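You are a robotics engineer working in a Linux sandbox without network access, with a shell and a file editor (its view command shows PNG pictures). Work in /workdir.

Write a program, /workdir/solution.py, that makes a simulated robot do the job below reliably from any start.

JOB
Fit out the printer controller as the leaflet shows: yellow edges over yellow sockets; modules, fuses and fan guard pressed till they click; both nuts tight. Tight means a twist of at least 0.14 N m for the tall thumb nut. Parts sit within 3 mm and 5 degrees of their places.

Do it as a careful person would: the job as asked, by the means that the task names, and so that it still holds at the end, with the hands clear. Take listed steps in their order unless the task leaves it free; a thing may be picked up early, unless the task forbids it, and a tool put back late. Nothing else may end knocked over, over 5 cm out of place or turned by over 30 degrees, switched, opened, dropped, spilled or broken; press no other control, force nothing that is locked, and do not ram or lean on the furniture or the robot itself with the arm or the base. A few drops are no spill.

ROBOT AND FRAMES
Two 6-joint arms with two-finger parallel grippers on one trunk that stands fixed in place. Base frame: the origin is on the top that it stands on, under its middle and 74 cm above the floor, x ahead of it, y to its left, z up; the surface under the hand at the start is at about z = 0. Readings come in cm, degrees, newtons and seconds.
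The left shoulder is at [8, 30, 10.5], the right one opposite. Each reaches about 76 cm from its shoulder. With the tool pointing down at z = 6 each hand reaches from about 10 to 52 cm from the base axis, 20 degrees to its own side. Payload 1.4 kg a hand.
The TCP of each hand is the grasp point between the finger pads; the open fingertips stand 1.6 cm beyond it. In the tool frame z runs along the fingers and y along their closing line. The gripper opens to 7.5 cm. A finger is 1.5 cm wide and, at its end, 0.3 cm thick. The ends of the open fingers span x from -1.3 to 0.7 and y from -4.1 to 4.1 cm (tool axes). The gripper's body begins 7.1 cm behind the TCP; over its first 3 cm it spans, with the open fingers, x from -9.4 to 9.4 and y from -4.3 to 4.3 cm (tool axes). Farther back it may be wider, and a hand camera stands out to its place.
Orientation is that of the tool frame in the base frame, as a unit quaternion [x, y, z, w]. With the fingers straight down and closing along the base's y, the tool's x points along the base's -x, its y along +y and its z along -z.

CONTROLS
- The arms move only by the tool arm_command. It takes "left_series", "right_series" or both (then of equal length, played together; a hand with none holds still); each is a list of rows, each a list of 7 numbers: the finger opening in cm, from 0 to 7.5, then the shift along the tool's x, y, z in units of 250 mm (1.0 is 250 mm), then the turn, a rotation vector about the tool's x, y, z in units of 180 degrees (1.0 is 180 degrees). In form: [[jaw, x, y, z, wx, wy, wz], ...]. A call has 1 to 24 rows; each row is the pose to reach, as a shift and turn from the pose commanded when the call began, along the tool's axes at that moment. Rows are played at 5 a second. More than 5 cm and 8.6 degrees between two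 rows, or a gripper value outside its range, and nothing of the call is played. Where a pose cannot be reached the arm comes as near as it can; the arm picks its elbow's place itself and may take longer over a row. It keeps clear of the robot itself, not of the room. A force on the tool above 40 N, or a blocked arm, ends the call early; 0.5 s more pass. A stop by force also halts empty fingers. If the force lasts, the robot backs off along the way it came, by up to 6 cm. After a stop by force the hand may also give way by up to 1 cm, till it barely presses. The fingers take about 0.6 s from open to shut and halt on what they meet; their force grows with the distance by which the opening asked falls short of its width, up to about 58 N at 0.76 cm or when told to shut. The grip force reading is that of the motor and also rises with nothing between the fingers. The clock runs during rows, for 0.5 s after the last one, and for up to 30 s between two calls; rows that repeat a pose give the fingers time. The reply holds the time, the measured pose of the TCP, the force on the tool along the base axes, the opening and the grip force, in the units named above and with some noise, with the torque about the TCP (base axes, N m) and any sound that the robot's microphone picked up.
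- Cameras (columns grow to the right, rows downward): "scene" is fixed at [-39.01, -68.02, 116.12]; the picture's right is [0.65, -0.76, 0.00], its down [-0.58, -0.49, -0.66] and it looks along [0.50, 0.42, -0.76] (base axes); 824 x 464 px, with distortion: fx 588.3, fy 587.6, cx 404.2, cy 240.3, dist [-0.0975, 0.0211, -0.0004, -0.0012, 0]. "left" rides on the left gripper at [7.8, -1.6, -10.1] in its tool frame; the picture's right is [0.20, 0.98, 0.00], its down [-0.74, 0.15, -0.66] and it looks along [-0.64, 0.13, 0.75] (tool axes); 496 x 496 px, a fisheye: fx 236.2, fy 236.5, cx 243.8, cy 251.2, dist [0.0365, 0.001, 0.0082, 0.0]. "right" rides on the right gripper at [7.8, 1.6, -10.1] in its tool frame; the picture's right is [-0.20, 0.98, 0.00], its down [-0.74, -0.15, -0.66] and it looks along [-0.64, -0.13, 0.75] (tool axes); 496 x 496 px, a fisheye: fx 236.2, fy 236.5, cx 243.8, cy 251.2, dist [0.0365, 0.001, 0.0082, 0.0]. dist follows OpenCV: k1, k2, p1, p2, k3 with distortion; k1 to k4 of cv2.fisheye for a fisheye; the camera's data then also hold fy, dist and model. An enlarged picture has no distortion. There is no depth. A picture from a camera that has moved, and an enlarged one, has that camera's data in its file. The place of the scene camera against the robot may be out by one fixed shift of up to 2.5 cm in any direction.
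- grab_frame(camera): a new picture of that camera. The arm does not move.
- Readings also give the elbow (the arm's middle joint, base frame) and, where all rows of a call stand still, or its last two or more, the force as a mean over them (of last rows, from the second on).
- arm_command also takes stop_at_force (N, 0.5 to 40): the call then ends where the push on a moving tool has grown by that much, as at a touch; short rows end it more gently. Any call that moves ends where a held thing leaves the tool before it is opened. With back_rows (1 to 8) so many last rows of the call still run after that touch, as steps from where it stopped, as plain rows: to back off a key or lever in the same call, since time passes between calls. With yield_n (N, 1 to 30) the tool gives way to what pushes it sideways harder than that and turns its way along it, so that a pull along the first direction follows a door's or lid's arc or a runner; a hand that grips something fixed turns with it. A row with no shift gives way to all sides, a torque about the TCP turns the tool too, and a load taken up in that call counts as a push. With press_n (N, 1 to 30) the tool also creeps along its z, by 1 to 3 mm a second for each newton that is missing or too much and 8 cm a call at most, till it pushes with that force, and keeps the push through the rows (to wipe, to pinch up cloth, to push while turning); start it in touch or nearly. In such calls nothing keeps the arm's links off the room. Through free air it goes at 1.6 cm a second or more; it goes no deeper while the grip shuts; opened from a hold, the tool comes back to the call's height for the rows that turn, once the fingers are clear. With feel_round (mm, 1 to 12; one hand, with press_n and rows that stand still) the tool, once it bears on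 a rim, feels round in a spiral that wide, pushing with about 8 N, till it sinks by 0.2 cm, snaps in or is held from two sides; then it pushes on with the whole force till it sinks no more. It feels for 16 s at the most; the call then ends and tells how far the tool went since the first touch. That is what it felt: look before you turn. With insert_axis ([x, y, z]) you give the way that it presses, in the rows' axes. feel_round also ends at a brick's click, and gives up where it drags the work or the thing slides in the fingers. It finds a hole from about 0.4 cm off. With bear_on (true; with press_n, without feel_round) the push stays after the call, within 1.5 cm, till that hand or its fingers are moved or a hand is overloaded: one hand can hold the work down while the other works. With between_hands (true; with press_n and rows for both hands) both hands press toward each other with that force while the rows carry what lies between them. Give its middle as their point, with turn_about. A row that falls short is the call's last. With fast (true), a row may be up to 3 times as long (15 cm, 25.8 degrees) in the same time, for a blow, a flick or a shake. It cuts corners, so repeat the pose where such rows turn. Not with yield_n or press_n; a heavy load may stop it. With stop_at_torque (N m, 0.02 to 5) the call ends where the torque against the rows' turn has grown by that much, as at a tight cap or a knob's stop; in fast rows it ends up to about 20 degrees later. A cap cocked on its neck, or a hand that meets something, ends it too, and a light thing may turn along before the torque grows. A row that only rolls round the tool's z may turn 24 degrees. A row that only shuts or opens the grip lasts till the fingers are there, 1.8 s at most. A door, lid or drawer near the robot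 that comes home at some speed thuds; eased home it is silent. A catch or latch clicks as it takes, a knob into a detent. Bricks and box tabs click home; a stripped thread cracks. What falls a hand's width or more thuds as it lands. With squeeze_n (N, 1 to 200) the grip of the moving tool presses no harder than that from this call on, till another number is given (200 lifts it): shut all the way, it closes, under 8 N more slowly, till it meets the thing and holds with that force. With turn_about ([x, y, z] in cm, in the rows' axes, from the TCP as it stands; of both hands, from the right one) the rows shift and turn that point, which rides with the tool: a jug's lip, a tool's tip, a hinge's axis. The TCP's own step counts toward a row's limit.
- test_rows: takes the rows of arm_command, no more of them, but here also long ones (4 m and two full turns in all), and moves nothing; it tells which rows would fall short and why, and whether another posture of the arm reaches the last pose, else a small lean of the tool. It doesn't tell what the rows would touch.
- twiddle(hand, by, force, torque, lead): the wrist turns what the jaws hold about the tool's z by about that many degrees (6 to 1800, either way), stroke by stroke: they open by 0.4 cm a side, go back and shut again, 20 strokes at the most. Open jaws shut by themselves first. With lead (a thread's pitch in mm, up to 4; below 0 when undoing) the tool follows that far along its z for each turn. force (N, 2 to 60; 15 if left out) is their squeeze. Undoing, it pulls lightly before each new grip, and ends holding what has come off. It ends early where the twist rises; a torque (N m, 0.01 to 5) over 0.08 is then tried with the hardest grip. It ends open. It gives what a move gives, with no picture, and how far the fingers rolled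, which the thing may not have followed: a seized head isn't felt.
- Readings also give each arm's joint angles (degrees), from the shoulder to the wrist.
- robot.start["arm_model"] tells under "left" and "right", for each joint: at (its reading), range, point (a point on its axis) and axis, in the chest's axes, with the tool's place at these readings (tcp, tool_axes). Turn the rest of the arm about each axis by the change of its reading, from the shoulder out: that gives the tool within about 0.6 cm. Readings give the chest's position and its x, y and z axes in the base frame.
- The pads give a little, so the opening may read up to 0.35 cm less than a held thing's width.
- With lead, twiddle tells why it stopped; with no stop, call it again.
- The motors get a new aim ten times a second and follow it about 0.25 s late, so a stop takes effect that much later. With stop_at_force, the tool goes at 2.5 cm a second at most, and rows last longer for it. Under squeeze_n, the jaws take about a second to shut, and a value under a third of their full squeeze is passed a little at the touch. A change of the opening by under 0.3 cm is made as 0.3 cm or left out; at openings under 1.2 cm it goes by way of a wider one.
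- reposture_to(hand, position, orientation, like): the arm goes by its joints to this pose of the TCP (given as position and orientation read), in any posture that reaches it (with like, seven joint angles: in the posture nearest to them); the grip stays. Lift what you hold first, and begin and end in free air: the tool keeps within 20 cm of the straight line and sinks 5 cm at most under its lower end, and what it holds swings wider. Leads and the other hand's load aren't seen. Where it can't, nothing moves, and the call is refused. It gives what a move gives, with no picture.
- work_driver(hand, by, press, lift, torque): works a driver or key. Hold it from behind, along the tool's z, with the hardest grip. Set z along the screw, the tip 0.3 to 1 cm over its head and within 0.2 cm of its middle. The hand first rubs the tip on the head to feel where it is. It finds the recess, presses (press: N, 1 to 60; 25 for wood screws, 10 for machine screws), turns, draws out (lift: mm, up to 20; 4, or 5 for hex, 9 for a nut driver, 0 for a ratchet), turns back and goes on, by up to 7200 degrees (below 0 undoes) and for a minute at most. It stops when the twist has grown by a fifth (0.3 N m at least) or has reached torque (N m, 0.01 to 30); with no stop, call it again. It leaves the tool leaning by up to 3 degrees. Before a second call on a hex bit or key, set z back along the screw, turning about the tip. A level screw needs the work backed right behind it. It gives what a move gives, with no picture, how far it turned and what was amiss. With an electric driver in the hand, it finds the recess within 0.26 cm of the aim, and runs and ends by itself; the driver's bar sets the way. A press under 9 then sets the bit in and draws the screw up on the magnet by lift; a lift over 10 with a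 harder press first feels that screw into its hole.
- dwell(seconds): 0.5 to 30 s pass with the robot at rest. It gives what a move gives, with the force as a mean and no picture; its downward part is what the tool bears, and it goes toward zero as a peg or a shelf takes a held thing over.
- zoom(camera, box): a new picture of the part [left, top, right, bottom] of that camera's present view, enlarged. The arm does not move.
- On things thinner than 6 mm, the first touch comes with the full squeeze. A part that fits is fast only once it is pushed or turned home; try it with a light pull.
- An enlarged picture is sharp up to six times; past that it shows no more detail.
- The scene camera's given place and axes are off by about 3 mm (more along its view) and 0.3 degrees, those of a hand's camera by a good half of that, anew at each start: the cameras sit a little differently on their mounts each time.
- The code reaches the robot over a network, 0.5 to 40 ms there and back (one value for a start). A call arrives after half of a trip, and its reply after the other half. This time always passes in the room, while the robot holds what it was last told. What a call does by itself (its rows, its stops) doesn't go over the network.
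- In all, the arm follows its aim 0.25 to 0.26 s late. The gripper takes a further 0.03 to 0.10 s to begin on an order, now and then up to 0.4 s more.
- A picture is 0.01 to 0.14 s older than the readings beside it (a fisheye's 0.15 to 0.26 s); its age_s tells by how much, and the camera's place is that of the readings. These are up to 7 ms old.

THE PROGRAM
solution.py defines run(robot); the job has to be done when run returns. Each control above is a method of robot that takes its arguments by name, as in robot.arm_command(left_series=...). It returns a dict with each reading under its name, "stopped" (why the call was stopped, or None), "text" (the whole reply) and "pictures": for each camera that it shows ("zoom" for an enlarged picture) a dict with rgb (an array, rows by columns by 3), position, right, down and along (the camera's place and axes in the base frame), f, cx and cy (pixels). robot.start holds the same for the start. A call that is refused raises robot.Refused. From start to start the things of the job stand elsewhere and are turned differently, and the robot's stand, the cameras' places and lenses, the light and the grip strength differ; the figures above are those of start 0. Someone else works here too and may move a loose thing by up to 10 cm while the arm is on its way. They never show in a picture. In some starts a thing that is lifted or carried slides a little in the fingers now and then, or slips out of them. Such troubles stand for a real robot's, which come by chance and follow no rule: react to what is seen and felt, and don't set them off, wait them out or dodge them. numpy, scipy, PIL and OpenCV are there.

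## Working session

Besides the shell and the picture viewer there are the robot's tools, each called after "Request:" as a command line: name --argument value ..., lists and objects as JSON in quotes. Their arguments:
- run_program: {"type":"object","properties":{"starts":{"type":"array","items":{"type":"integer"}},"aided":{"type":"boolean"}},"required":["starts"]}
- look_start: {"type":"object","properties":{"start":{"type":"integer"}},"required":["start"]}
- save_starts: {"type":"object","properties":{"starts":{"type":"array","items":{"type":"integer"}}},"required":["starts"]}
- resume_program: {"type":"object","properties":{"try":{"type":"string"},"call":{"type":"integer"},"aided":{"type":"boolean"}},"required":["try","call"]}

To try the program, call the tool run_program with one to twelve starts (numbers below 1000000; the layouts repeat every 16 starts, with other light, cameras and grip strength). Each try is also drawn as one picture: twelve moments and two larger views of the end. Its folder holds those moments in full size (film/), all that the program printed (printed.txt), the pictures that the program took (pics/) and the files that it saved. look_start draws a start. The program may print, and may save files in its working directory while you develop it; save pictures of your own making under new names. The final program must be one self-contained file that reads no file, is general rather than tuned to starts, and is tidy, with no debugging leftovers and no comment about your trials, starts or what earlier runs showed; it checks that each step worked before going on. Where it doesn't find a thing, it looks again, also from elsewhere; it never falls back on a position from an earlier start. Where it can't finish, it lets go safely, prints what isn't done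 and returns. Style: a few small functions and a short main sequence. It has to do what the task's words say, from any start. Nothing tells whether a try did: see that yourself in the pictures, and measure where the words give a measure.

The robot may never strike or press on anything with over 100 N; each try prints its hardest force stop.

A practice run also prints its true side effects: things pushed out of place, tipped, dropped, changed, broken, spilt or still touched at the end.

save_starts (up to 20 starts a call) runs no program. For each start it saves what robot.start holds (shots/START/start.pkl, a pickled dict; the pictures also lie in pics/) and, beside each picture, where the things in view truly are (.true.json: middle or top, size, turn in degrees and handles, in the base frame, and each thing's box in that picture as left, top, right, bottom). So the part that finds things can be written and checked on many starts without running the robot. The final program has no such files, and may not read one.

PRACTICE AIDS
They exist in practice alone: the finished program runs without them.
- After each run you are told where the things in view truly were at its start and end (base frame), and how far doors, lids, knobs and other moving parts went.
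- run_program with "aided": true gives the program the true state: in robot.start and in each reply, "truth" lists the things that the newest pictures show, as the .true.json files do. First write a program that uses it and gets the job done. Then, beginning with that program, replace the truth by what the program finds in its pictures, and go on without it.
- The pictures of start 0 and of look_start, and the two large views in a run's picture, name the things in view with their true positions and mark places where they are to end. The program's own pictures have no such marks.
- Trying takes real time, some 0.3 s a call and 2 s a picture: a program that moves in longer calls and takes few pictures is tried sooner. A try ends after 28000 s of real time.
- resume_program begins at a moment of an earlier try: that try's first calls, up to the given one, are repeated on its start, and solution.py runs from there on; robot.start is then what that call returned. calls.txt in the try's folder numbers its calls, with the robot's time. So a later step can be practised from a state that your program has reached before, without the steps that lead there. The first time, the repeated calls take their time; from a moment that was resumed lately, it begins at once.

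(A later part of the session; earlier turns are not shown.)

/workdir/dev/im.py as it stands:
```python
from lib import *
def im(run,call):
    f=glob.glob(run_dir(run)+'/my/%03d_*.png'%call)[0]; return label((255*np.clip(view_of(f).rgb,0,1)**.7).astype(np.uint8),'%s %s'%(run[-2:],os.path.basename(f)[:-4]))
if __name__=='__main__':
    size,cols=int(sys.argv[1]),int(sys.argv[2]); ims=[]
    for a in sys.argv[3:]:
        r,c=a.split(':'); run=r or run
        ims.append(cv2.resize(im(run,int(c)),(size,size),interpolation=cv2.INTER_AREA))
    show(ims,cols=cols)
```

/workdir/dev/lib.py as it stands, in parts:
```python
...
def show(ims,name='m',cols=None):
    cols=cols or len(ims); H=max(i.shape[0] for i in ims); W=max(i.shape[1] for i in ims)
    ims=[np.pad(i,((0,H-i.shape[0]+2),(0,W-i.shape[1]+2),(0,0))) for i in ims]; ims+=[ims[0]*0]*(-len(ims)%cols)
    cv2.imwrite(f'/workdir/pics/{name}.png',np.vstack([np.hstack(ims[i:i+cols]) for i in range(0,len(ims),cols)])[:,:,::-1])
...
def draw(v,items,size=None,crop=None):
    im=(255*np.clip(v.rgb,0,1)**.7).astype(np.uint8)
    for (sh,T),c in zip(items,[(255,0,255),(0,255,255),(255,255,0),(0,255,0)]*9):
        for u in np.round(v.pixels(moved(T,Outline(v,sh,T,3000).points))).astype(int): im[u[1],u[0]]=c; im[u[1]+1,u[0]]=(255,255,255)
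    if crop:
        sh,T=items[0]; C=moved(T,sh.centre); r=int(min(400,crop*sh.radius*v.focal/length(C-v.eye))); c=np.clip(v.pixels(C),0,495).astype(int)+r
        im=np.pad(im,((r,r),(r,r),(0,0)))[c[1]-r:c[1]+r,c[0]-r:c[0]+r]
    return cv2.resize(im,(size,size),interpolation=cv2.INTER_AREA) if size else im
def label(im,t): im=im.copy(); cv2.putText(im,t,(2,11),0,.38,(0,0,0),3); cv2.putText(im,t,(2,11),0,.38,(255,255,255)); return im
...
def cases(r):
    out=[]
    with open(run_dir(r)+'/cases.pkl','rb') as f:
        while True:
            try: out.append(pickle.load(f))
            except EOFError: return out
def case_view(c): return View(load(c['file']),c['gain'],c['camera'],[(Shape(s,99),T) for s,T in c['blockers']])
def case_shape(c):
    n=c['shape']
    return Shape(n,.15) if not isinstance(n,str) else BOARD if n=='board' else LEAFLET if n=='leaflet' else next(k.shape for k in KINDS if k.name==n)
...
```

```bash
cd /workdir; cat src/n_fitting.py; dev/lg 027_start68 645 790 2 150
```

```text
# ---------------------------------------------------------------- fitting a part

TIGHT, STROKE = 0.21, 190  # the twist that a nut is given (N m); the degrees of a full stroke at it


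class Fitting:
    """One arm fits its load to a goal on the board, and the other watches from the side. Poses that are sighted are
    in the fitting arm's own reckoning."""

    def __init__(self, bench, arm, goal):
        self.bench, self.arm, self.kind, self.watching = bench, arm, arm.load, False
        self.place, self.goal, self.part = inverse(bench.board) @ goal, goal, arm.part
        self.allowance = np.zeros(3)  # for the way that the part drifts as it is let down

    @property
    def shift(self):
        return (inverse(self.goal) @ self.part)[:3, 3]

    @property
    def miss(self):
        """How far the part is beside its goal and above it, and by how many degrees it is turned from it."""
        turned = angle_between(self.part[:3, 2], self.goal[:3, 2]) if self.kind is NUT else apart(self.part, self.goal)[1]
        return length(self.shift[:2]), self.shift[2], turned

    def post_watcher(self):
        bench, arm, watcher = self.bench, self.arm, self.arm.other
        entering = self.goal @ pose(self.kind.entry * Z)
        centre, tool = middle(self.kind, entering), entering @ inverse(arm.held) if arm.load else arm.tool
        tools = bench.viewpoints(watcher, centre, np.add((19, 36), self.kind.shape.radius), 1.0, 8000)
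        tools = tools[bench.gaps(watcher, watcher.solve(tools), arm.solids()) > 4.5]
        rays = (tools @ watcher.mount)[:, :3, 3] - centre
        costs = bench.effort(watcher, tools) / 2 + length(rays) / 4 + abs(angle_between(rays, (tool @ arm.mount)[:3, 3] - centre) - 85) / 7
        faces = 1 / self.kind.shape.sizes
        costs -= 8 * abs(unit(rays) @ entering[:3, :3]) @ unit(faces)
        best = np.argsort(costs)[:80]
        obstacles = Shape(placed(tool, arm.hand_solids(arm.gap)) + arm.link_solids(arm.motors) + placed(bench.board, board_shape(bench).solids), 99)
        hidden = np.array([hidden_share(obstacles, centre + ray, self.kind, entering) for ray in rays[best]])
        with contextlib.suppress(NoWay):
            bench.go_to_best(watcher, tools[best], costs[best] + 20 * hidden)
            self.watching = True

    def goal_view(self, arm, part):
        """A close picture of the goal, and where it shows the board."""
        kind, shape, radius = self.kind, board_shape(self.bench), self.kind.shape.radius + 1.8
        view = arm.close_view((middle(kind, part) + self.goal[:3, 3] + kind.entry * Z) / 2, radius)
        beside = view.behind(kind.shape, part)
        seen = track(beside, shape, [self.bench.board], 0.7, self.place[:3, 3] + 0.6 * Z, radius, (0.5, 0.4))
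        return view, weightiest([seen, fit(beside, shape, seen.frame, 0.6, (0.5, 0.4))])

    def goal_views(self, part):
        """Close pictures from both hands, made to agree on the board's pose; and that pose. The lid hides most of the
        board from the hand that holds it, so there they are made to agree on the lid, and place the board together."""
        shape, (view, board) = board_shape(self.bench), self.goal_view(self.arm, part)
        side, board_too = self.goal_view(self.arm.other, part) if self.watching else (None, Sighting(None))
        views = [view, side] if board_too.share > SEEN else [view]
        if views[1:] and self.kind is LID:
            lid, lid_too = (lid_in(each, part) for each in views)
            side.camera = lid @ inverse(lid_too) @ side.camera
            board = weightiest(fit(side.behind(LID.shape, lid), shape, start, 0.4, (0.4, 1), [view.behind(LID.shape, lid)])
                               for start in (board.frame, lid @ inverse(lid_too) @ board_too.frame))
        elif board.share < SEEN:
            raise Setback("a part's place can't be made out")
        elif views[1:]:
            side.camera = board.frame @ inverse(board_too.frame) @ side.camera
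        return [each.behind(shape, board.frame @ pose(-0.03 * Z)) for each in views], board.frame

    def sight(self):
        """Finds the part and its goal in close pictures, and gives those."""
        arm, kind = self.arm, self.kind
        part = arm.part if arm.load else self.part
        views, board = self.goal_views(part)
        seen = fit(views[0], kind.shape, part, 0.12, (0.2, 3), views[1:])
        if seen.share < SURE or views[1:]:
            seen = weightiest([seen, *triangulated(kind, tilted(kind, part, arm.tool[:3, 1], 12, 2), views)])
        if seen.share < SEEN * kind.clarity:
            raise Setback("a part is out of sight")
        part = like(kind, seen.frame, part)
        self.goal, self.part, arm.held = board @ self.place, part, inverse(arm.tool) @ part
        return views

    def check_way_round(self, views):
        if self.kind.ways_round == 1:
            turned = self.part @ turn(Z, 180, self.kind.shape.centre * (0, 1, 0))
            if sum(colour_match(view, self.kind.shape, turned) - colour_match(view, self.kind.shape, self.part) for view in views) > 0.007:
                self.arm.held = inverse(self.arm.tool) @ turned
                raise Setback("its yellow edge is on the wrong side")

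    def over(self, height):
        """The tool's pose that has the part over its goal. On its way down a nut keeps off the lid's wall."""
        outward = unit((self.goal - self.bench.board)[:3, 3] * (1, 1, 0)) * (self.kind is NUT and self.miss[1] > self.kind.entry + 0.8)
        return pose(0.5 * outward) @ self.goal @ pose(self.allowance + height * Z) @ inverse(self.arm.held)

    def line_up(self):
        """Brings the part to just over its place."""
        for count in range(10):
            self.check_way_round(self.sight())
            beside, (_, above, turned) = length((self.shift - self.allowance)[:2]), self.miss
            if turned > 25:
                raise Setback("the part has turned in the fingers")
            if beside < 0.08 + 0.015 * count and above < self.kind.entry + 0.55 and turned < 1.5 + 0.3 * count:
                return
            self.arm.settle(self.over(self.kind.entry + 0.3), 0.07, 3, self.arm.held[:3, 3])
        raise Setback("it can't be brought over its place")

    def press_home(self):
        """Lets the part down into its place and, if it has gone in there, presses it home. Gives whether it is home."""
        arm, clicks, down = self.arm, self.kind.clicks, -self.goal[:3, 2]
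        arm.clicked = False
        arm.press(down, 4, 6 if self.kind.entry < 1 else 12)
        self.sight()
        if self.miss[0] > 0.24:
            self.allowance[:2] = np.clip(self.allowance - 0.6 * self.shift, -0.25, 0.25)[:2]
            return False
        if self.miss[1] > self.kind.seating:
            arm.press(down, 15 if clicks else 8, feel_round=2)
        for force in (16, 28):
            if clicks and not arm.clicked:
                arm.press(down, force)
        arm.press(down, 7 if arm.clicked else 1, 8)
        self.sight()
        return self.miss[0] < 0.24 and (arm.clicked if clicks else self.miss[1] < self.kind.seating)

    def arc(self, tool):
        """Postures that take the hand from a pose clockwise round the nut, as far as the wrist can roll."""
        postures = self.arm.solve(turn(-Z, np.arange(0, STROKE, 5), self.goal[:3, 3]) @ tool)
        return postures[np.minimum.accumulate(self.arm.chain.slack(postures)) > 2]

    def stroke(self, postures):
        """Turns the nut between the fingers, with a light push. Gives whether its twist stops it almost at once."""
        arm, start = self.arm, self.arm.tool
        try:
            arm.play(arm.steps([arm.motors, *postures[1:]]), press_n=3, stop_at_torque=TIGHT)
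        except Stopped as stop:
            if "torque" in str(stop):
                return apart(start, arm.tool)[1] < 35
            raise
        arm.press(-Z, 1, 4)
        return False

    def tighten(self):
        """Turns a nut that is on its thread stroke by stroke. Gives whether two strokes running have found it tight."""
        arm, roll, stops = self.arm, self.arm.chain.roll, 0
        tools = self.goal @ pose(0.3 * Z) @ turns(72) @ top_grasps(NUT).frames[0]
        start = tools[np.nanargmin(abs(roll(arm.solve(tools)) + 100))]
        ring, way_back = self.arc(start), self.arc(pose(0.45 * Z) @ start)[::-1]
        for _ in range(760 // len(ring)):
            arm.grip(NUT.top[1] + 1.3)
            if moved(arm.tool, TIP * Z)[2] > self.goal[2, 3] + NUT.shape.sizes[2] + NUT.entry:
                self.bench.travel(arm, pose(2.5 * Z) @ start)
                arm.settle(pose(1.8 * Z) @ start)
                arm.settle(start, 0.2, 2)
            else:
                arm.play(arm.steps([arm.motors, *way_back[roll(way_back) < roll(arm.motors)], ring[0]]))
            arm.grip(0)
            if abs(arm.gap - NUT.top[1]) > 0.4:
                return False
            stops = stops + 1 if self.stroke(ring) else 0
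            if stops == 2:
                return True
        return False

    def screw_down(self):
        """Starts the nut that is held on its thread, and turns it till it is tight and down."""
        bench, arm = self.bench, self.arm
        bench.park(arm.other)
        arm.load = None
        with contextlib.suppress(Setback):
            self.stroke(self.arc(arm.tool))
        for _ in range(4):
            tight, self.part = False, self.goal
            with contextlib.suppress(Setback):
                bench.park(arm.other)
                tight = self.tighten()
            self.release()
            if tight and self.miss[1] < 0.17:
                return
        raise DeadEnd("a nut doesn't come tight")

    def release(self):
        """Lets go, and makes sure that the part stays."""
        bench, arm, kind = self.bench, self.arm, self.kind
        let_go(arm, 0.25)
        arm.back_off(3)
        bench.note(middle(kind, self.part) - (kind.lying_height - 0.6) * Z, kind)
        left = self.part
        for anew in (kind is NUT, True):
            self.part = left
            with contextlib.suppress(Setback):
                if anew:
                    self.post_watcher()
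                self.sight()
                limits = (0.3, 0.3, 9) if kind.clicks else (0.25, kind.seating if kind is NUT else 0.25, 5)
                if (np.array(self.miss) < limits).all() and (arm.clicked or not kind.clicks):
                    return bench.forget(middle(kind, left))
        raise Setback("it hasn't stayed in its place")

    def carry_out(self):
        bench, arm, kind = self.bench, self.arm, self.kind
        bench.make_room(arm, self.goal @ inverse(arm.held))
        bench.travel(arm, self.over(kind.entry + 1.8))
        self.post_watcher()
        for _ in range(4):
            self.line_up()
            if self.press_home():
                return self.screw_down() if kind is NUT else self.release()
            arm.slide(pose((kind.entry + 1.0 - self.miss[1]) * Z) @ arm.tool)
        raise Setback("it doesn't go in")


def lid_in(view, guess):
    """The lid's pose in a picture. It is fitted from several starts, as one slot can be taken for the next."""
    rough = track(view, LID.shape, [guess], 0.8, leeway=(0.3, 5)).frame
    shifts = [step * way for step in (-0.5, 0.5) for way in (rough[:3, 1], unit(middle(LID, rough) - view.eye))]
    return weightiest(fit(view, LID.shape, start, 0.2, (0.5, 5)) for start in (guess, rough, *pose(np.array(shifts)) @ rough)).frame


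def triangulated(kind, guesses, views):
    """Sightings in all views together. Each starts from what one view shows, at the distance that the other shows."""
    frames = [track(view, kind.shape, guesses, 0.8, leeway=(0.3, 5)).frame for view in views]
    for frame, view, other_frame, other in zip(frames, views, frames[::-1], views[::-1]):
        ray, crossing = unit(middle(kind, frame) - view.eye), unit(middle(kind, other_frame) - other.eye)
        across = ray - crossing * (ray @ crossing)
        further = (middle(kind, other_frame) - middle(kind, frame)) @ across / (across @ across + 1e-3)
        yield fit(views[0], kind.shape, pose(further * ray) @ frame, 0.1, (0.3, 3), views[1:])
645 miss [-.03 .01 -.08] [.8 -.2 -0.] v2 held [.01 -.26 4.27 z(.01 .04 -1.00)]
645 DONE 6
645 STEP 7
645 inspect left green fuse [44.75 12. .6]
646 r 19 j2.23 g2.23 f0 p [27.11 -39.06 21.4] F [1 0 2]
647 l 10 j3.58 g3.59 f0 p [43.19 9.16 11.33] F [1 0 -1]
649 = identify (green fuse, [45.96 11.21 .15 z(-.81 .59 .02)])
650 l 12 j3.30 g3.29 f0 p [44.86 11.64 4.64] F [-4 2 0]
650 take_hold left green fuse [45.96 11.21 .15 z(-.81 .59 .02)] 1.90
652 l 6 j3.30 g3.29 f0 p [44.83 11.45 3.34] F [-2 1 0]
654 l 7 j3.30 g3.29 f0 p [44.73 11.32 1.79] F [-3 2 4]
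655 l 6 j3.30 g3.29 f0 p [44.79 11.48 1.78] F [-2 0 7]
656 l 2 j.00 g1.77 f54 p [44.83 11.38 1.77] F [-3 1 7]
657 l 2 j.00 g1.77 f54 p [44.84 11.38 1.77] F [-3 1 7]
658 l 7 j.00 g1.77 f54 p [44.99 11.64 4.59] F [1 -1 -1]
659 hand_over left (-3.60, -5.60, 1.53)
660 l 22 j.00 g1.77 f54 p [31.57 20.61 14.14] F [-2 -1 0]
662 r 20 j1.90 g1.93 f0 p [29.11 15.1 14.58] F [0 -2 1]
662 take_hold right green fuse [32.89 19.86 12.10 z(-.59 -.54 .60)] .50
664 r 6 j1.90 g1.93 f0 p [31.38 16.48 13.79] F [-1 -1 1]
666 r 6 j1.90 g1.93 f0 p [30.9 16.82 14.04] F [-1 -3 -1]
668 r 7 j1.90 g1.93 f0 p [32.24 17.59 12.93] F [-2 -3 2]
669 r 6 j1.90 g1.91 f0 p [32.04 17.73 13.04] F [-2 -5 -1]
670 r 2 j.00 g.39 f54 p [32.05 17.78 13.12] F [0 0 2]
671 r 2 j.00 g.39 f54 p [32.05 17.78 13.13] F [0 -1 3]
672 l 2 j2.87 g2.88 f0 p [31.82 20.68 14.26] F [1 1 0]
673 l 7 j2.87 g2.88 f0 p [29.72 24.22 17.38] F [1 0 0]
674 l 17 j2.87 g2.88 f0 p [26.86 39.92 22.35] F [0 -1 -2]
675 r 21 j.00 g.39 f54 p [30.46 -7.1 6.74] F [-1 0 1]
675 post_watcher
676 l 16 j2.87 g2.88 f0 p [13.34 7.02 13.] F [0 1 0]
678 miss [-.11 -.06 1.81] [.2 3. -.3] v2 held [.26 -.23 3.46 z(-.19 -.05 -.98)]
679 r 6 j.00 g.39 f54 p [30.33 -6.96 5.61] F [2 1 0]
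680 r 6 j.00 g.39 f54 p [30.42 -7.13 5.58] F [1 1 0]
681 r 6 j.00 g.39 f54 p [30.44 -6.99 5.76] F [-1 -2 0]
683 miss [.11 -.01 .9] [.6 .3 .1] v2 held [.25 -.24 3.50 z(-.19 -.05 -.98)]
684 r 6 j.00 g.39 f54 p [30.42 -7.08 5.85] F [-2 -3 0]
685 r 6 j.00 g.39 f54 p [30.29 -6.92 5.78] F [0 0 0]
687 miss [.01 -.02 .87] [-0. -.5 .9] v2 held [.26 -.27 3.52 z(-.18 -.04 -.98)]
687 press_home
688 r 6 press_n 4 j.00 g.39 f54 p [30.21 -6.95 5.08] F [0 1 1]
690 miss [.24 -.15 .12] [.3 -3. -.8] v2 held [.38 -.55 3.63 z(-.18 -.00 -.98)]
690 = press_home False
691 r 6 j.00 g.39 f54 p [30.26 -6.89 6.23] F [0 1 1]
693 miss [.21 -.06 1.22] [-.6 -3.5 -1.3] v2 held [.39 -.52 3.57 z(-.19 .01 -.98)]
694 r 6 j.00 g.39 f54 p [30.24 -6.98 5.93] F [-2 -1 0]
695 r 6 j.00 g.39 f55 p [30.13 -6.8 6.] F [-1 -2 0]
696 r 6 j.00 g.39 f54 p [29.89 -6.71 5.98] F [0 0 -1]
698 miss [.11 -.13 .78] [-.4 .5 -2.] v2 held [.65 -.93 3.61 z(-.19 .01 -.98)]
699 r 6 j.00 g.39 f54 p [29.58 -6.59 6.02] F [2 2 0]
700 r 6 j.00 g.39 f54 p [29.58 -6.61 6.01] F [1 0 0]
701 r 6 j.00 g.39 f54 p [29.52 -6.52 6.04] F [-1 0 0]
703 miss [-.28 .07 .83] [-.4 1.7 -.2] v2 held [.72 -.94 3.64 z(-.20 -.02 -.98)]
704 r 6 j.00 g.39 f54 p [29.55 -6.62 5.99] F [1 2 -2]
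705 r 6 j.00 g.39 f54 p [29.41 -6.55 6.12] F [2 2 0]
706 r 6 j.00 g.39 f54 p [29.62 -6.49 6.12] F [-1 -2 0]
708 miss [-.13 .22 .99] [0. -1. -.2] v2 held [.74 -.94 3.66 z(-.20 -.00 -.98)]
709 r 6 j.00 g.39 f54 p [29.86 -6.51 6.14] F [-2 -1 0]
710 r 6 j.00 g.39 f54 p [29.6 -6.56 6.15] F [0 1 1]
711 r 6 j.00 g.39 f54 p [29.68 -6.62 6.01] F [1 1 1]
713 miss [-.24 .16 .9] [.3 1.3 1.2] v2 held [.68 -.88 3.65 z(-.19 -.03 -.98)]
713 press_home
714 r 6 press_n 4 j.00 g.39 f54 p [29.67 -6.58 5.3] F [-1 0 0]
716 miss [-.2 .17 .15] [1.6 2.9 .7] v2 held [.66 -.93 3.72 z(-.17 -.05 -.98)]
716 = press_home False
717 r 6 j.00 g.39 f54 p [29.78 -6.75 6.55] F [1 1 0]
719 miss [-.02 -.02 1.35] [.5 1.3 .6] v2 held [.76 -1.01 3.62 z(-.19 -.03 -.98)]
720 r 6 j.00 g.39 f54 p [29.65 -6.68 6.] F [2 2 0]
722 miss [.06 -.15 .77] [.9 2.3 -0.] v2 held [.80 -1.06 3.71 z(-.17 -.06 -.98)]
723 r 6 j.00 g.39 f53 p [29.54 -6.51 6.02] F [2 2 0]
724 r 6 j.00 g.39 f54 p [29.36 -6.51 6.06] F [1 1 0]
726 miss [.09 -.13 .74] [-1.8 -3.7 -.9] v2 held [.94 -1.29 3.84 z(-.21 .00 -.98)]
727 r 6 j.00 g.39 f54 p [29.51 -6.51 6.4] F [-2 -2 -1]
728 r 6 j.00 g.39 f54 p [29.43 -6.49 6.24] F [-2 -2 0]
729 r 6 j.00 g.39 f54 p [29.4 -6.44 6.34] F [2 2 1]
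731 miss [.04 -.01 1.] [.9 2.2 -.7] v2 held [1.01 -1.37 3.73 z(-.19 -.03 -.98)]
732 r 6 j.00 g.39 f54 p [29.19 -6.38 6.17] F [2 2 0]
733 r 6 j.00 g.39 f54 p [29.19 -6.4 6.15] F [2 2 0]
734 r 6 j.00 g.39 f54 p [29.16 -6.35 6.16] F [-2 -2 0]
736 miss [.08 -.02 .8] [-.8 -2.6 -.7] v2 held [1.13 -1.53 3.87 z(-.21 .01 -.98)]
737 r 6 j.00 g.39 f54 p [29.29 -6.52 6.36] F [-2 0 1]
738 r 6 j.00 g.39 f54 p [29.16 -6.43 6.31] F [-1 -1 0]
739 r 6 j.00 g.39 f54 p [29.1 -6.48 6.28] F [1 2 0]
741 miss [.09 -.25 .82] [-.7 -.7 -.4] v2 held [1.29 -1.71 3.80 z(-.22 .02 -.98)]
742 r 6 j.00 g.39 f54 p [29.19 -6.49 6.4] F [-1 -1 0]
743 r 6 j.00 g.39 f54 p [29.03 -6.38 6.37] F [0 1 1]
744 r 6 j.00 g.39 f54 p [28.93 -6.4 6.29] F [-2 -1 1]
746 miss [.07 -.24 .76] [.6 2.7 -.2] v2 held [1.43 -1.91 3.82 z(-.20 -.02 -.98)]
747 r 6 j.00 g.39 f54 p [28.55 -6.07 6.22] F [1 1 1]
748 r 6 j.00 g.39 f54 p [28.72 -6.08 6.28] F [-2 -2 -1]
749 r 6 j.00 g.39 f54 p [28.38 -6.19 6.12] F [2 1 0]
751 miss [-.24 -.15 .48] [-1.2 -.9 -.6] v2 held [1.57 -2.01 3.96 z(-.22 -.00 -.98)]
752 r 6 j.00 g.39 f54 p [28.76 -6.12 6.5] F [1 1 0]
753 r 6 j.00 g.39 f54 p [28.64 -6.04 6.68] F [-1 -1 0]
754 r 6 j.00 g.39 f54 p [28.61 -6.11 6.65] F [1 1 1]
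756 SETBACK a part is out of sight
756 take_stock
757 r 2 j.00 g.39 f54 p [28.6 -6.11 6.65] F [2 2 0]
758 r 8 j.00 g.39 f54 p [28.9 -6.31 7.99] F [2 1 0]
758 post_watcher
759 l 10 j2.87 g2.88 f0 p [18.66 10.13 14.04] F [-1 -1 -2]
761 miss [-.29 -.89 2.58] [5.2 4.6 2.2] v2 held [2.24 -1.50 3.59 z(-.12 -.07 -.99)]
762 r 8 j.00 g.39 f54 p [29.05 -5.02 6.23] F [0 -3 1]
763 r 6 j.00 g.39 f54 p [29.04 -5.07 6.09] F [-1 -1 1]
764 r 6 j.00 g.39 f54 p [28.99 -5.02 6.11] F [1 0 0]
766 miss [.13 .12 .38] [-1.7 -1.4 -.6] v2 held [2.15 -1.59 4.15 z(-.15 -.05 -.99)]
767 r 6 j.00 g.39 f54 p [28.98 -5.4 6.78] F [-1 0 1]
768 r 6 j.00 g.39 f54 p [29. -5.25 6.84] F [-1 -1 0]
769 r 6 j.00 g.39 f53 p [28.75 -5.15 6.69] F [-1 -2 0]
771 miss [-.01 -.12 .97] [-2.7 -1. -.4] v2 held [2.38 -1.71 4.05 z(-.20 -.03 -.98)]
772 r 6 j.00 g.39 f54 p [28.74 -5.22 6.68] F [2 3 0]
774 SETBACK a part is out of sight
774 take_stock
775 r 2 j.00 g.39 f54 p [28.73 -5.24 6.68] F [2 3 1]
776 l 15 j2.87 g2.88 f0 p [27.08 40.25 22.55] F [-1 0 -2]
777 r 8 j.00 g.39 f54 p [28.72 -5.42 8.26] F [-2 0 0]
777 post_watcher
778 l 17 j2.87 g2.88 f0 p [26.61 12.09 13.09] F [1 1 1]
780 SETBACK a part is out of sight
780 take_stock
781 r 2 j.00 g.39 f54 p [28.73 -5.43 8.22] F [-1 -1 0]
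782 l 17 j2.87 g2.88 f0 p [27.22 39.99 22.2] F [0 -1 -2]
783 r 7 j.00 g.39 f54 p [28.81 -5.31 8.11] F [0 0 2]
783 post_watcher
784 l 18 j2.87 g2.88 f0 p [30.79 10.38 12.4] F [0 1 1]
786 SETBACK a part is out of sight
786 take_stock
787 r 2 j.00 g.39 f54 p [28.82 -5.32 8.07] F [0 0 1]
788 l 18 j2.87 g2.88 f0 p [27.04 39.87 22.24] F [2 0 -1]
789 r 7 j.00 g.39 f54 p [29.03 -5.44 8.32] F [0 -1 1]
789 post_watcher
790 l 22 j2.87 g2.88 f0 p [35.82 11.89 15.02] F [-3 -1 -1]
```

```bash
cd /workdir/dev; export OMP_NUM_THREADS=1 OPENBLAS_NUM_THREADS=1; cat cs.py | head -40; python im.py 330 4 027_start68:677 :678 :686 :687 :689 :690 :697 :698 :725 :726 :750 :751
```

```text
from lib import *
# usage: cs.py size cols run:call[:crop[:index]] ...   draws the best (or index-th) part case of a call, with the board case if any
size,cols=int(sys.argv[1]),int(sys.argv[2]); ims=[]; cache={}
for a in sys.argv[3:]:
    if ':' not in a or a[0]==':' : a=run+':'+a.lstrip(':')
    run,call,*rest=a.split(':'); crop=float(rest[0]) if rest and rest[0] else None
    if run not in cache: cache[run]=cases(run)
    call=str(max(c['call'] for c in cache[run] if c['call']<=int(call))); cs=[c for c in cache[run] if c['call']==int(call)]
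    parts=[c for c in cs if isinstance(c['shape'],str) and c['shape']!='board'] or cs
    c=parts[int(rest[1])] if len(rest)>1 else max(parts,key=lambda c:c['share'])
    v=case_view(c['also'][0] if c.get('also') else c)
    ims.append(label(draw(v,[(case_shape(c),c['frame'])],size,crop),'%s %s %s %.2f n%d'%(run[-2:],call,c['fn'],c['share'],c['count'])))
show(ims,cols=cols)
```

View /workdir/pics/m.png

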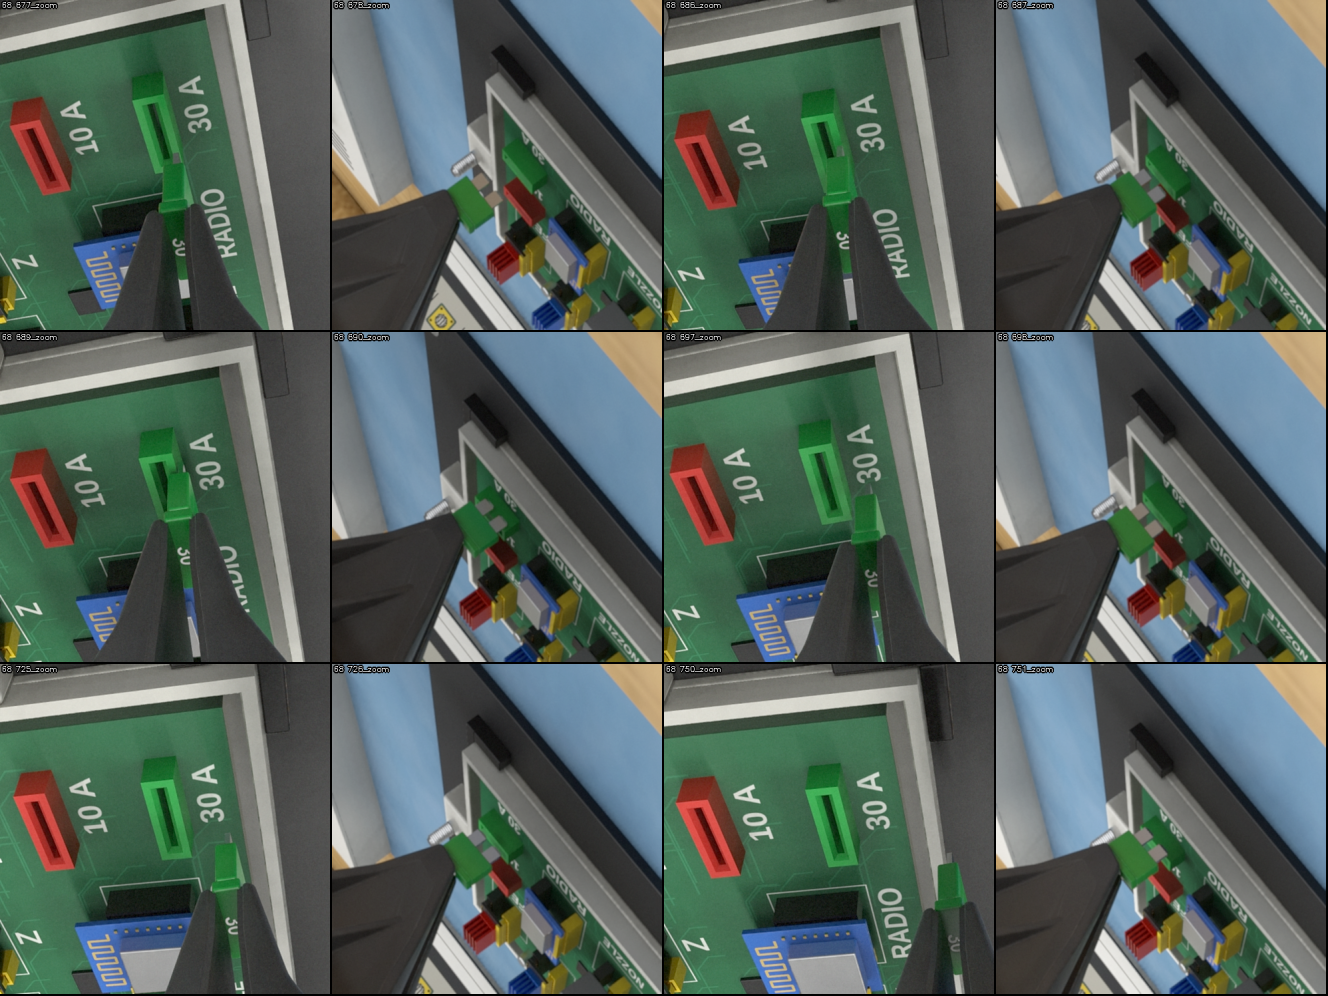

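```bash
cd /workdir/dev; export OMP_NUM_THREADS=1 OPENBLAS_NUM_THREADS=1; cat ../src/d_vision.py; cat lib.py | sed -n 1,200p | grep -n "^def " 
```

```text
# ---------------------------------------------------------------- finding a shape in a picture

CELLS, FINER = 28, 3  # a template's width in cells, and the pixels across a cell
OVERRUN = 0.8  # how much less an outer edge counts where the shape's own colour goes on beyond it


class View:
    """A picture, the pose of its camera and the shapes that are known to be in the way."""

    def __init__(self, picture, gain, camera, blockers=()):
        self.rgb = (picture["rgb"] * (gain / 255)).astype(np.float32)
        self.focal, self.middle, self.fisheye = picture["f"], np.array([picture["cx"], picture["cy"]]), picture.get("dist")
        self.camera, self.blockers, self.blurs = camera, list(blockers), {}

    @property
    def eye(self):
        return self.camera[:3, 3]

    def behind(self, shape, frame):
        """The same view with one more blocker."""
        view = copy.copy(self)
        view.blockers = [*self.blockers, (shape, frame)]
        return view

    def pixels(self, points):
        return self.project(moved(inverse(self.camera), points))

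    def project(self, local):
        if self.fisheye is None:
            return self.middle + self.focal * local[..., :2] / np.maximum(local[..., 2:], 1e-3)
        angle = np.arctan2(length(local[..., :2]), local[..., 2]).clip(0, 1.6)[..., None]
        return self.middle + self.focal * unit(local[..., :2]) * angle * np.polyval([*self.fisheye[::-1], 1], angle ** 2)

    def shows(self, points, margin=3):
        """Which points are in the picture and not hidden by a blocker."""
        pixels, flat = self.pixels(points), points.reshape(-1, 3)
        shown = ((pixels > margin) & (pixels < np.array(self.rgb.shape[1::-1]) - 1 - margin)).all(-1)
        for shape, frame in self.blockers:
            rays = (flat - self.eye) @ frame[:3, :3]
            shown &= (shape.cast(moved(inverse(frame), self.eye), rays)[0] > 1).reshape(shown.shape)
        return shown

    def sample(self, pixels, step):
        """The colours at pixels that lie about a step apart."""
        level = max(0, round(2 * np.log2(max(step, 1))))
        if level not in self.blurs:
            self.blurs[level] = cv2.GaussianBlur(self.rgb, (0, 0), 0.6 * 2 ** (level / 2))
        return cv2.remap(self.blurs[level], pixels.astype(np.float32), None, cv2.INTER_LINEAR, borderMode=cv2.BORDER_REPLICATE)

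    def facing(self, point):
        """Axes that look from the camera straight at a point."""
        return frame_along(point - self.eye, self.camera[:3, 0])


def grid(count, step):
    """A square of points about the origin of the xy plane."""
    line = (np.arange(count) - (count - 1) / 2) * step
    return np.stack([*np.meshgrid(line, line), np.zeros((count, count))], -1)


def pooled(image):
    return cv2.resize(image, None, fx=1 / FINER, fy=1 / FINER, interpolation=cv2.INTER_AREA).reshape(
        len(image) // FINER, len(image) // FINER, -1)


def evidence(rgb):
    """For each colour, the log odds that a pixel shows it rather than some background."""
    alike = likeness(rgb, RANGES)
    odds = np.log((alike + 0.03) / ((alike * BACKGROUND).max(-1, keepdims=True) + 0.03))
    return odds * (np.array(COLOURS) != "hole")


def patch(view, frame, cell, cells, colours):
    """Evidence of colours and of edge directions in a square that faces the camera."""
    points = moved(frame, grid(cells * FINER, cell / FINER))
    rgb = view.sample(view.pixels(points), cell / FINER * view.focal / length(frame[:3, 3] - view.eye))
    across, down = (cv2.Sobel(rgb ** 0.75, -1, *order) / 8 for order in ((1, 0), (0, 1)))
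    edges = np.dstack([(across ** 2 - down ** 2).sum(2), 2 * (across * down).sum(2)])
    edges = cv2.GaussianBlur(edges / (length(edges)[..., None] + 0.02 ** 2), (0, 0), 0.6 * FINER)
    shown = view.shows(moved(frame, grid(cells, cell)))
    return pooled(np.dstack([evidence(rgb)[..., colours], edges])) * shown[..., None]


def open_edges(shape, eye, among):
    """Those of some edge points that the shape doesn't hide itself."""
    rays = shape.points[among] - eye
    return among[(1 - shape.cast(eye, rays)[0]) * length(rays) < 0.012]


def template(shape, frame, distance, cell):
    """What patch() should show of a shape that has this pose in the patch's frame."""
    eye, back = np.array([0, 0, -distance]), inverse(frame)
    hit = shape.cast(moved(back, eye), (grid(CELLS * 2, cell / 2) - eye).reshape(-1, 3) @ frame[:3, :3])[1]
    cover = (hit[:, None] == np.unique(shape.colours)).reshape(CELLS, 2, CELLS, 2, -1).mean((1, 3))
    shown = open_edges(shape, moved(back, eye), shape.facing_edges(moved(back, eye)))
    start, end = (moved(frame, shape.points[shown] + share * shape.tangents[shown]) - eye for share in (0, 0.01))
    start, end = (points[:, :2] / points[:, 2:] * distance / cell + CELLS / 2 for points in (start, end))
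    inside = ((start > 0) & (start < CELLS)).all(1)
    direction = (end - start)[inside] @ (1, 1j)
    edges = np.zeros((CELLS, CELLS), complex)
    np.add.at(edges, tuple(start[inside].astype(int).T[::-1]), -(direction / (abs(direction) + 1e-9)) ** 2)
    edges *= 6 / np.maximum(abs(edges), 1)
    return np.dstack([cover, edges.real, edges.imag]).astype(np.float32)


def best_shifts(view, shape, templates, frame, cell, spread):
    """For each template its best score, and where in the frame's plane it lies then."""
    side = 2 * int(np.ceil(spread / cell)) + 1
    features = patch(view, frame, cell, CELLS + side - 1, np.unique(shape.colours))
    windows = np.lib.stride_tricks.sliding_window_view(features, templates.shape[1:])
    scores = templates.reshape(len(templates), -1) @ windows.reshape(side ** 2, -1).T
    return scores.max(1), grid(side, cell).reshape(-1, 3)[scores.argmax(1)]


class Outline:
    """The edge points of a shape that a view should show, with the colours on either side of each."""

    def __init__(self, view, shape, frame, most=700):
        eye = moved(inverse(frame), view.eye)
        among = shape.facing_edges(eye)
        among = among[view.shows(moved(frame, shape.points[among]), 5)]
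        self.thinning = len(among) // (2 * most) + 1
        among = open_edges(shape, eye, among[:: self.thinning])
        self.view, self.points, self.tangents = view, shape.points[among], shape.tangents[among]
        rays = self.points - eye
        aside = unit(np.cross(self.tangents, rays)) * length(rays)[:, None] * 1.5 / view.focal
        sides = shape.cast(eye, np.concatenate([rays - aside, rays + aside]))[1].reshape(2, -1)
        self.ranges = RANGES[np.where(sides == NOTHING, sides[::-1], sides)][:, :, None, None]
        self.bare = (sides == NOTHING)[..., None]

    def match(self, frame, reach, pivot):
        """For each point: its slopes, how many pixels off its edge shows, what weight that has, and how clear it is."""
        pixels = self.view.pixels(moved(frame, self.points))
        tangents = unit(self.view.pixels(moved(frame, self.points + 0.01 * self.tangents)) - pixels)
        normals, step = tangents[:, ::-1] * (1, -1), max(0.75, reach / 5)
        offsets = np.arange(-int(2 * reach / step) - 2, int(2 * reach / step) + 3) * step
        line = pixels[:, None] + offsets[:, None] * normals[:, None]
        one, other = (self.view.sample(line + side * max(step, 1) * tangents[:, None], step) for side in (-1, 1))
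        rgb = (one + other) / 2
        across = length(np.gradient(rgb ** 0.75, axis=1)) * max(1, 1 / step)
        crossing = across > length(one ** 0.75 - other ** 0.75)
        peak = (across >= np.roll(across, 1, 1)) & (across > np.roll(across, -1, 1)) & (abs(offsets) < offsets[-2])
        alike = np.array([np.roll(likeness(rgb, ranges)[..., 0], shift, 1) for ranges, shift in zip(self.ranges, (2, -2))])
        strength = peak * crossing * np.where(self.bare, 1, 0.25 + 0.75 * alike).prod(0) * across ** 2 / (across ** 2 + 0.018 ** 2)
        weights = strength * (1 - OVERRUN * self.bare * alike).prod(0) * np.exp(-0.5 * (offsets / reach) ** 2)
        rows, best = np.arange(len(pixels)), weights.argmax(1).clip(1, len(offsets) - 2)
        low, top, high = (across[rows, best + k] for k in (-1, 0, 1))
        found = offsets[best] + step * np.clip(0.5 * (low - high) / np.minimum(low - 2 * top + high, -1e-9), -0.5, 0.5)
        return self.slopes(frame, normals, pivot), found, weights[rows, best] ** 2 / (weights.sum(1) + 0.03), strength[rows, best]

    def slopes(self, frame, normals, pivot):
        """How many pixels each edge moves for a shift of the shape and for a turn about the pivot."""
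        local = inverse(self.view.camera) @ frame
        points = moved(local, self.points)
        pull = np.column_stack([normals, -(normals * points[:, :2]).sum(1) / points[:, 2]]) @ local[:3, :3]
        pull *= self.view.focal / points[:, 2:]
        return np.hstack([pull, np.cross(self.points - pivot, pull)])


@dataclass
class Sighting:
    frame: np.ndarray
    share: float = 0.0  # of the edge points that should show, how many were found
    count: int = 0

    @property
    def weight(self):
        return (self.share - 0.12) * self.count


def weightiest(sightings):
    return max(sightings, key=lambda sighting: sighting.weight)


def fit(view, shape, start, reach, leeway=(0.5, 10), also=()):
    """Draws a shape's edges onto those of a picture, and of any further ones, from about reach cm away. What they leave
    open stays within about the leeway (cm, degrees) of the start."""
    frame, stiffness = start, 1 / np.repeat([leeway[0], np.radians(leeway[1])], 3) ** 2
    first = max(2.0, reach * view.focal / length(moved(start, shape.centre) - view.eye))
    for count, reach in enumerate([*np.geomspace(first, 1.5, 7), 1.5]):
        if count % 3 == 0:
            outlines = [outline for each in (view, *also) if len((outline := Outline(each, shape, frame)).points) >= 12]
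            if not outlines:
                return Sighting(start)
            pivot = pose(outlines[0].points.mean(0))
        slopes, found, weights, strength = map(np.concatenate, zip(*(outline.match(frame, reach, pivot[:3, 3]) for outline in outlines)))
        home, change = to_twist(inverse(frame @ pivot) @ start @ pivot), np.zeros(6)
        for _ in range(5):
            weighted = slopes.T * (weights / (0.16 * reach ** 2 + (found - slopes @ change) ** 2))
            change = np.linalg.solve(weighted @ slopes + np.diag(stiffness), weighted @ found + stiffness * home)
        frame = frame @ pivot @ from_twist(change) @ inverse(pivot)
    return Sighting(frame, np.mean(strength * np.exp(-0.5 * (found - slopes @ change) ** 2)), len(found) * outlines[0].thinning)


def colour_odds(view, shape, frame):
    """For each of a shape's colours, the evidence at the points of a grid where it should show."""
    centre = moved(frame, shape.centre)
    points = moved(pose(centre) @ view.facing(centre), grid(36, shape.radius / 18))
    hit = shape.cast(moved(inverse(frame), view.eye), (points - view.eye).reshape(-1, 3) @ frame[:3, :3])[1]
    odds = evidence(view.sample(view.pixels(points), 2)).reshape(len(hit), -1)
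    hit[~view.shows(points).ravel()] = NOTHING
    return [odds[hit == colour, colour] for colour in np.unique(shape.colours)]


def colour_match(view, shape, frame):
    return sum(map(np.sum, colour_odds(view, shape, frame))) / 3000


def merit(view, shape, sighting):
    """A sighting's share of edges, less where one of the shape's colours fails to show."""
    return sighting.share + 0.1 * min([0.5] + [odds.mean() for odds in colour_odds(view, shape, sighting.frame) if len(odds) > 12])


def ranked(view, shape, sightings, oddness):
    """The sightings by how much of the picture they explain, the best first. Oddness gives the degrees by which a pose
    is otherwise than expected."""
    most = max(sighting.count for sighting in sightings) + 1
    return sorted(sightings, key=lambda s: oddness(s.frame) / 300 - s.weight / most - colour_match(view, shape, s.frame))


def track(view, shape, guesses, spread, focus=None, radius=None, leeway=(0.5, 10), tries=1):
    """Finds a shape within spread cm of one of some poses, judged by what lies within radius of its focus."""
    focus, cell = shape.centre if focus is None else focus, 2 * (radius or shape.radius) / CELLS
    centre = moved(guesses[0], focus)
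    frame = pose(centre) @ view.facing(centre)
    templates = np.array([template(shape, inverse(frame) @ guess, length(centre - view.eye), cell) for guess in guesses])
    scores, shifts = best_shifts(view, shape, templates, frame, cell, spread)
    starts = [pose(frame[:3, :3] @ shifts[k]) @ guesses[k] for k in np.argsort(-scores)[:tries]]
    return weightiest(fit(view, shape, start, cell, leeway) for start in starts)


def attitudes(count):
    """Turns that show a thing from evenly spread sides."""
    heights, angles = np.linspace(-1, 1, 2 * count + 1)[1::2], np.arange(count) * np.pi * (3 - np.sqrt(5))
    sides = np.column_stack([np.sqrt(1 - heights ** 2) * np.cos(angles), np.sqrt(1 - heights ** 2) * np.sin(angles), heights])
    return inverse(frame_along(sides, X + 0.01 * Y))


@functools.cache
def all_round(shape):
    frames = attitudes(140) @ pose(-shape.centre)
    return frames, np.array([template(shape, frame, 16, 2 * shape.radius / CELLS) for frame in frames])


def search(view, shape, centre, symmetries, spread=0.6, lying=False, tries=7):
    """Finds a shape near a point, however it is turned; if it is lying, only in ways in which it can."""
    frames, templates = all_round(shape)
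    cell, found, starts = 2 * shape.radius / CELLS, [], []
    for spin in range(0, 360, 15):
        frame = pose(centre) @ view.facing(centre) @ turn(Z, spin)
        among = lying * shape.tilt(frame @ frames) < 35
        scores, shifts = best_shifts(view, shape, templates[among], frame, cell, spread)
        found += zip(scores, frame @ pose(shifts) @ frames[among])
    for _, start in sorted(found, key=lambda entry: -entry[0])[:400]:
        start = shape.laid_level(start) if lying and len(starts) % 3 < 2 else start
        if len(starts) < tries and all(apart(start @ symmetries, other)[1].min() > 22 for other in starts):
            starts.append(start)
    oddness = shape.tilt if lying else lambda frame: 0
    rough = ranked(view, shape, [fit(view, shape, start, 1.3 * cell, (1, 15)) for start in starts], oddness)
    nudges = [turn(axis, 9, shape.centre) for axis in (X, -X, Y, -Y, Z, -Z)] + [turn(Z, 180)]
    starts = [sighting.frame for sighting in rough[:3]] + [rough[0].frame @ nudge for nudge in nudges]
    level = [track(view, shape, [shape.laid_level(rough[0].frame)], 1.0)] if lying else []
    return ranked(view, shape, rough[:1] + level + [fit(view, shape, start, cell, (1, 15)) for start in starts], oddness)[0]
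4:def shot(s): return pickle.load(open(f'/workdir/shots/{s}/start.pkl','rb'))
5:def truth(s):
11:def load(path):
14:def show(ims,name='m',cols=None):
18:def plot(x,ys,title='',size=(300,220),line=False):
28:def view_of(p,gain=1.,blockers=()):
31:def draw(v,items,size=None,crop=None):
39:def label(im,t): im=im.copy(); cv2.putText(im,t,(2,11),0,.38,(0,0,0),3); cv2.putText(im,t,(2,11),0,.38,(255,255,255)); return im
43:def run_dir(r): return r if '/' in r else '/workdir/runs/'+r
44:def bench_of(r,name='bench.pkl'): return patch_bench(load_bench(glob.glob(run_dir(r)+'/'+name)[0],None))
45:def cases(r):
51:def case_view(c): return View(load(c['file']),c['gain'],c['camera'],[(Shape(s,99),T) for s,T in c['blockers']])
52:def case_shape(c):
55:def chart_image(ch): return (255*np.clip(ch.rgb*np.where(ch.ignored[...,None],.45,1),0,1)**.7).astype(np.uint8)[::-1,::-1].copy()
56:def chart_px(ch,p): c=(np.asarray(p)[:2]-ch.points[0,0,:2])/CHART_CELL; return int(ch.quality.shape[1]-1-c[1]),int(ch.quality.shape[0]-1-c[0])
58:def plan_bench(s):
```

```bash
cd /workdir/dev; export OMP_NUM_THREADS=1 OPENBLAS_NUM_THREADS=1; cat > q1.py <<'EOF'
from lib import *
# q1.py run size call... : the best two-view fit of the part of each call, drawn in both views
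run=sys.argv[1]; size=int(sys.argv[2]); C=cases(run); ims=[]
for call in map(int,sys.argv[3:]):
    cs=[c for c in C if c['call']==call]
    for c in cs: print(call,c['fn'],c['shape'] if isinstance(c['shape'],str) else '?','%.2f'%c['share'],c['count'],len(c.get('also') or []),np.round(c['frame'][:3,3],2))
    parts=[c for c in cs if isinstance(c['shape'],str) and c['shape']!='board' and c.get('also')]
    if not parts: continue
    c=max(parts,key=lambda c:(c['share']-.12)*c['count'])
    for k in (c,c['also'][0]):
        ims.append(label(draw(case_view(k),[(case_shape(c),c['frame'])],size,None),'%s %.2f n%d'%(call,c['share'],c['count'])))
show(ims,cols=4)
EOF
python q1.py 027_start68 340 687 690 698 726
```

```text
687 track ? 0.37 2496 0 [34.14  0.05  0.44]
687 fit ? 0.37 2524 0 [34.14  0.05  0.44]
687 fit green fuse 0.31 400 1 [30.41 -5.39  2.38]
687 track green fuse 0.42 133 0 [30.15 -5.29  2.23]
687 track green fuse 0.53 218 0 [30.93 -5.65  2.2 ]
687 fit green fuse 0.11 394 1 [30.1  -5.24  2.17]
687 fit green fuse 0.31 400 1 [30.42 -5.4   2.38]
690 track ? 0.36 2288 0 [34.1   0.07  0.45]
690 fit ? 0.35 2320 0 [34.11  0.07  0.44]
690 fit green fuse 0.23 339 1 [30.32 -5.4   1.63]
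690 track green fuse 0.25 167 0 [30.18 -5.52  1.39]
690 track green fuse 0.40 170 0 [30.35 -5.41  1.62]
690 fit green fuse 0.12 337 1 [30.25 -5.43  1.34]
690 fit green fuse 0.31 295 1 [30.63 -5.52  1.55]
698 track ? 0.36 2392 0 [34.09  0.04  0.57]
698 fit ? 0.38 2368 0 [34.09  0.04  0.57]
698 fit green fuse 0.36 359 1 [30.06 -5.31  2.46]
698 track green fuse 0.43 169 0 [30.19 -5.26  2.2 ]
698 track green fuse 0.49 218 0 [30.37 -5.46  2.33]
698 fit green fuse 0.12 297 1 [30.23 -5.23  2.16]
698 fit green fuse 0.35 382 1 [30.47 -5.5   2.3 ]
726 track ? 0.38 2492 0 [34.14 -0.02  0.55]
726 fit ? 0.38 2484 0 [34.14 -0.02  0.55]
726 fit green fuse 0.32 428 1 [30.51 -5.52  2.28]
726 track green fuse 0.30 191 0 [30.06 -5.64  1.77]
726 track green fuse 0.50 221 0 [30.34 -5.44  2.33]
726 fit green fuse 0.17 451 1 [30.01 -5.82  2.03]
726 fit green fuse 0.30 427 1 [30.47 -5.51  2.27]
```

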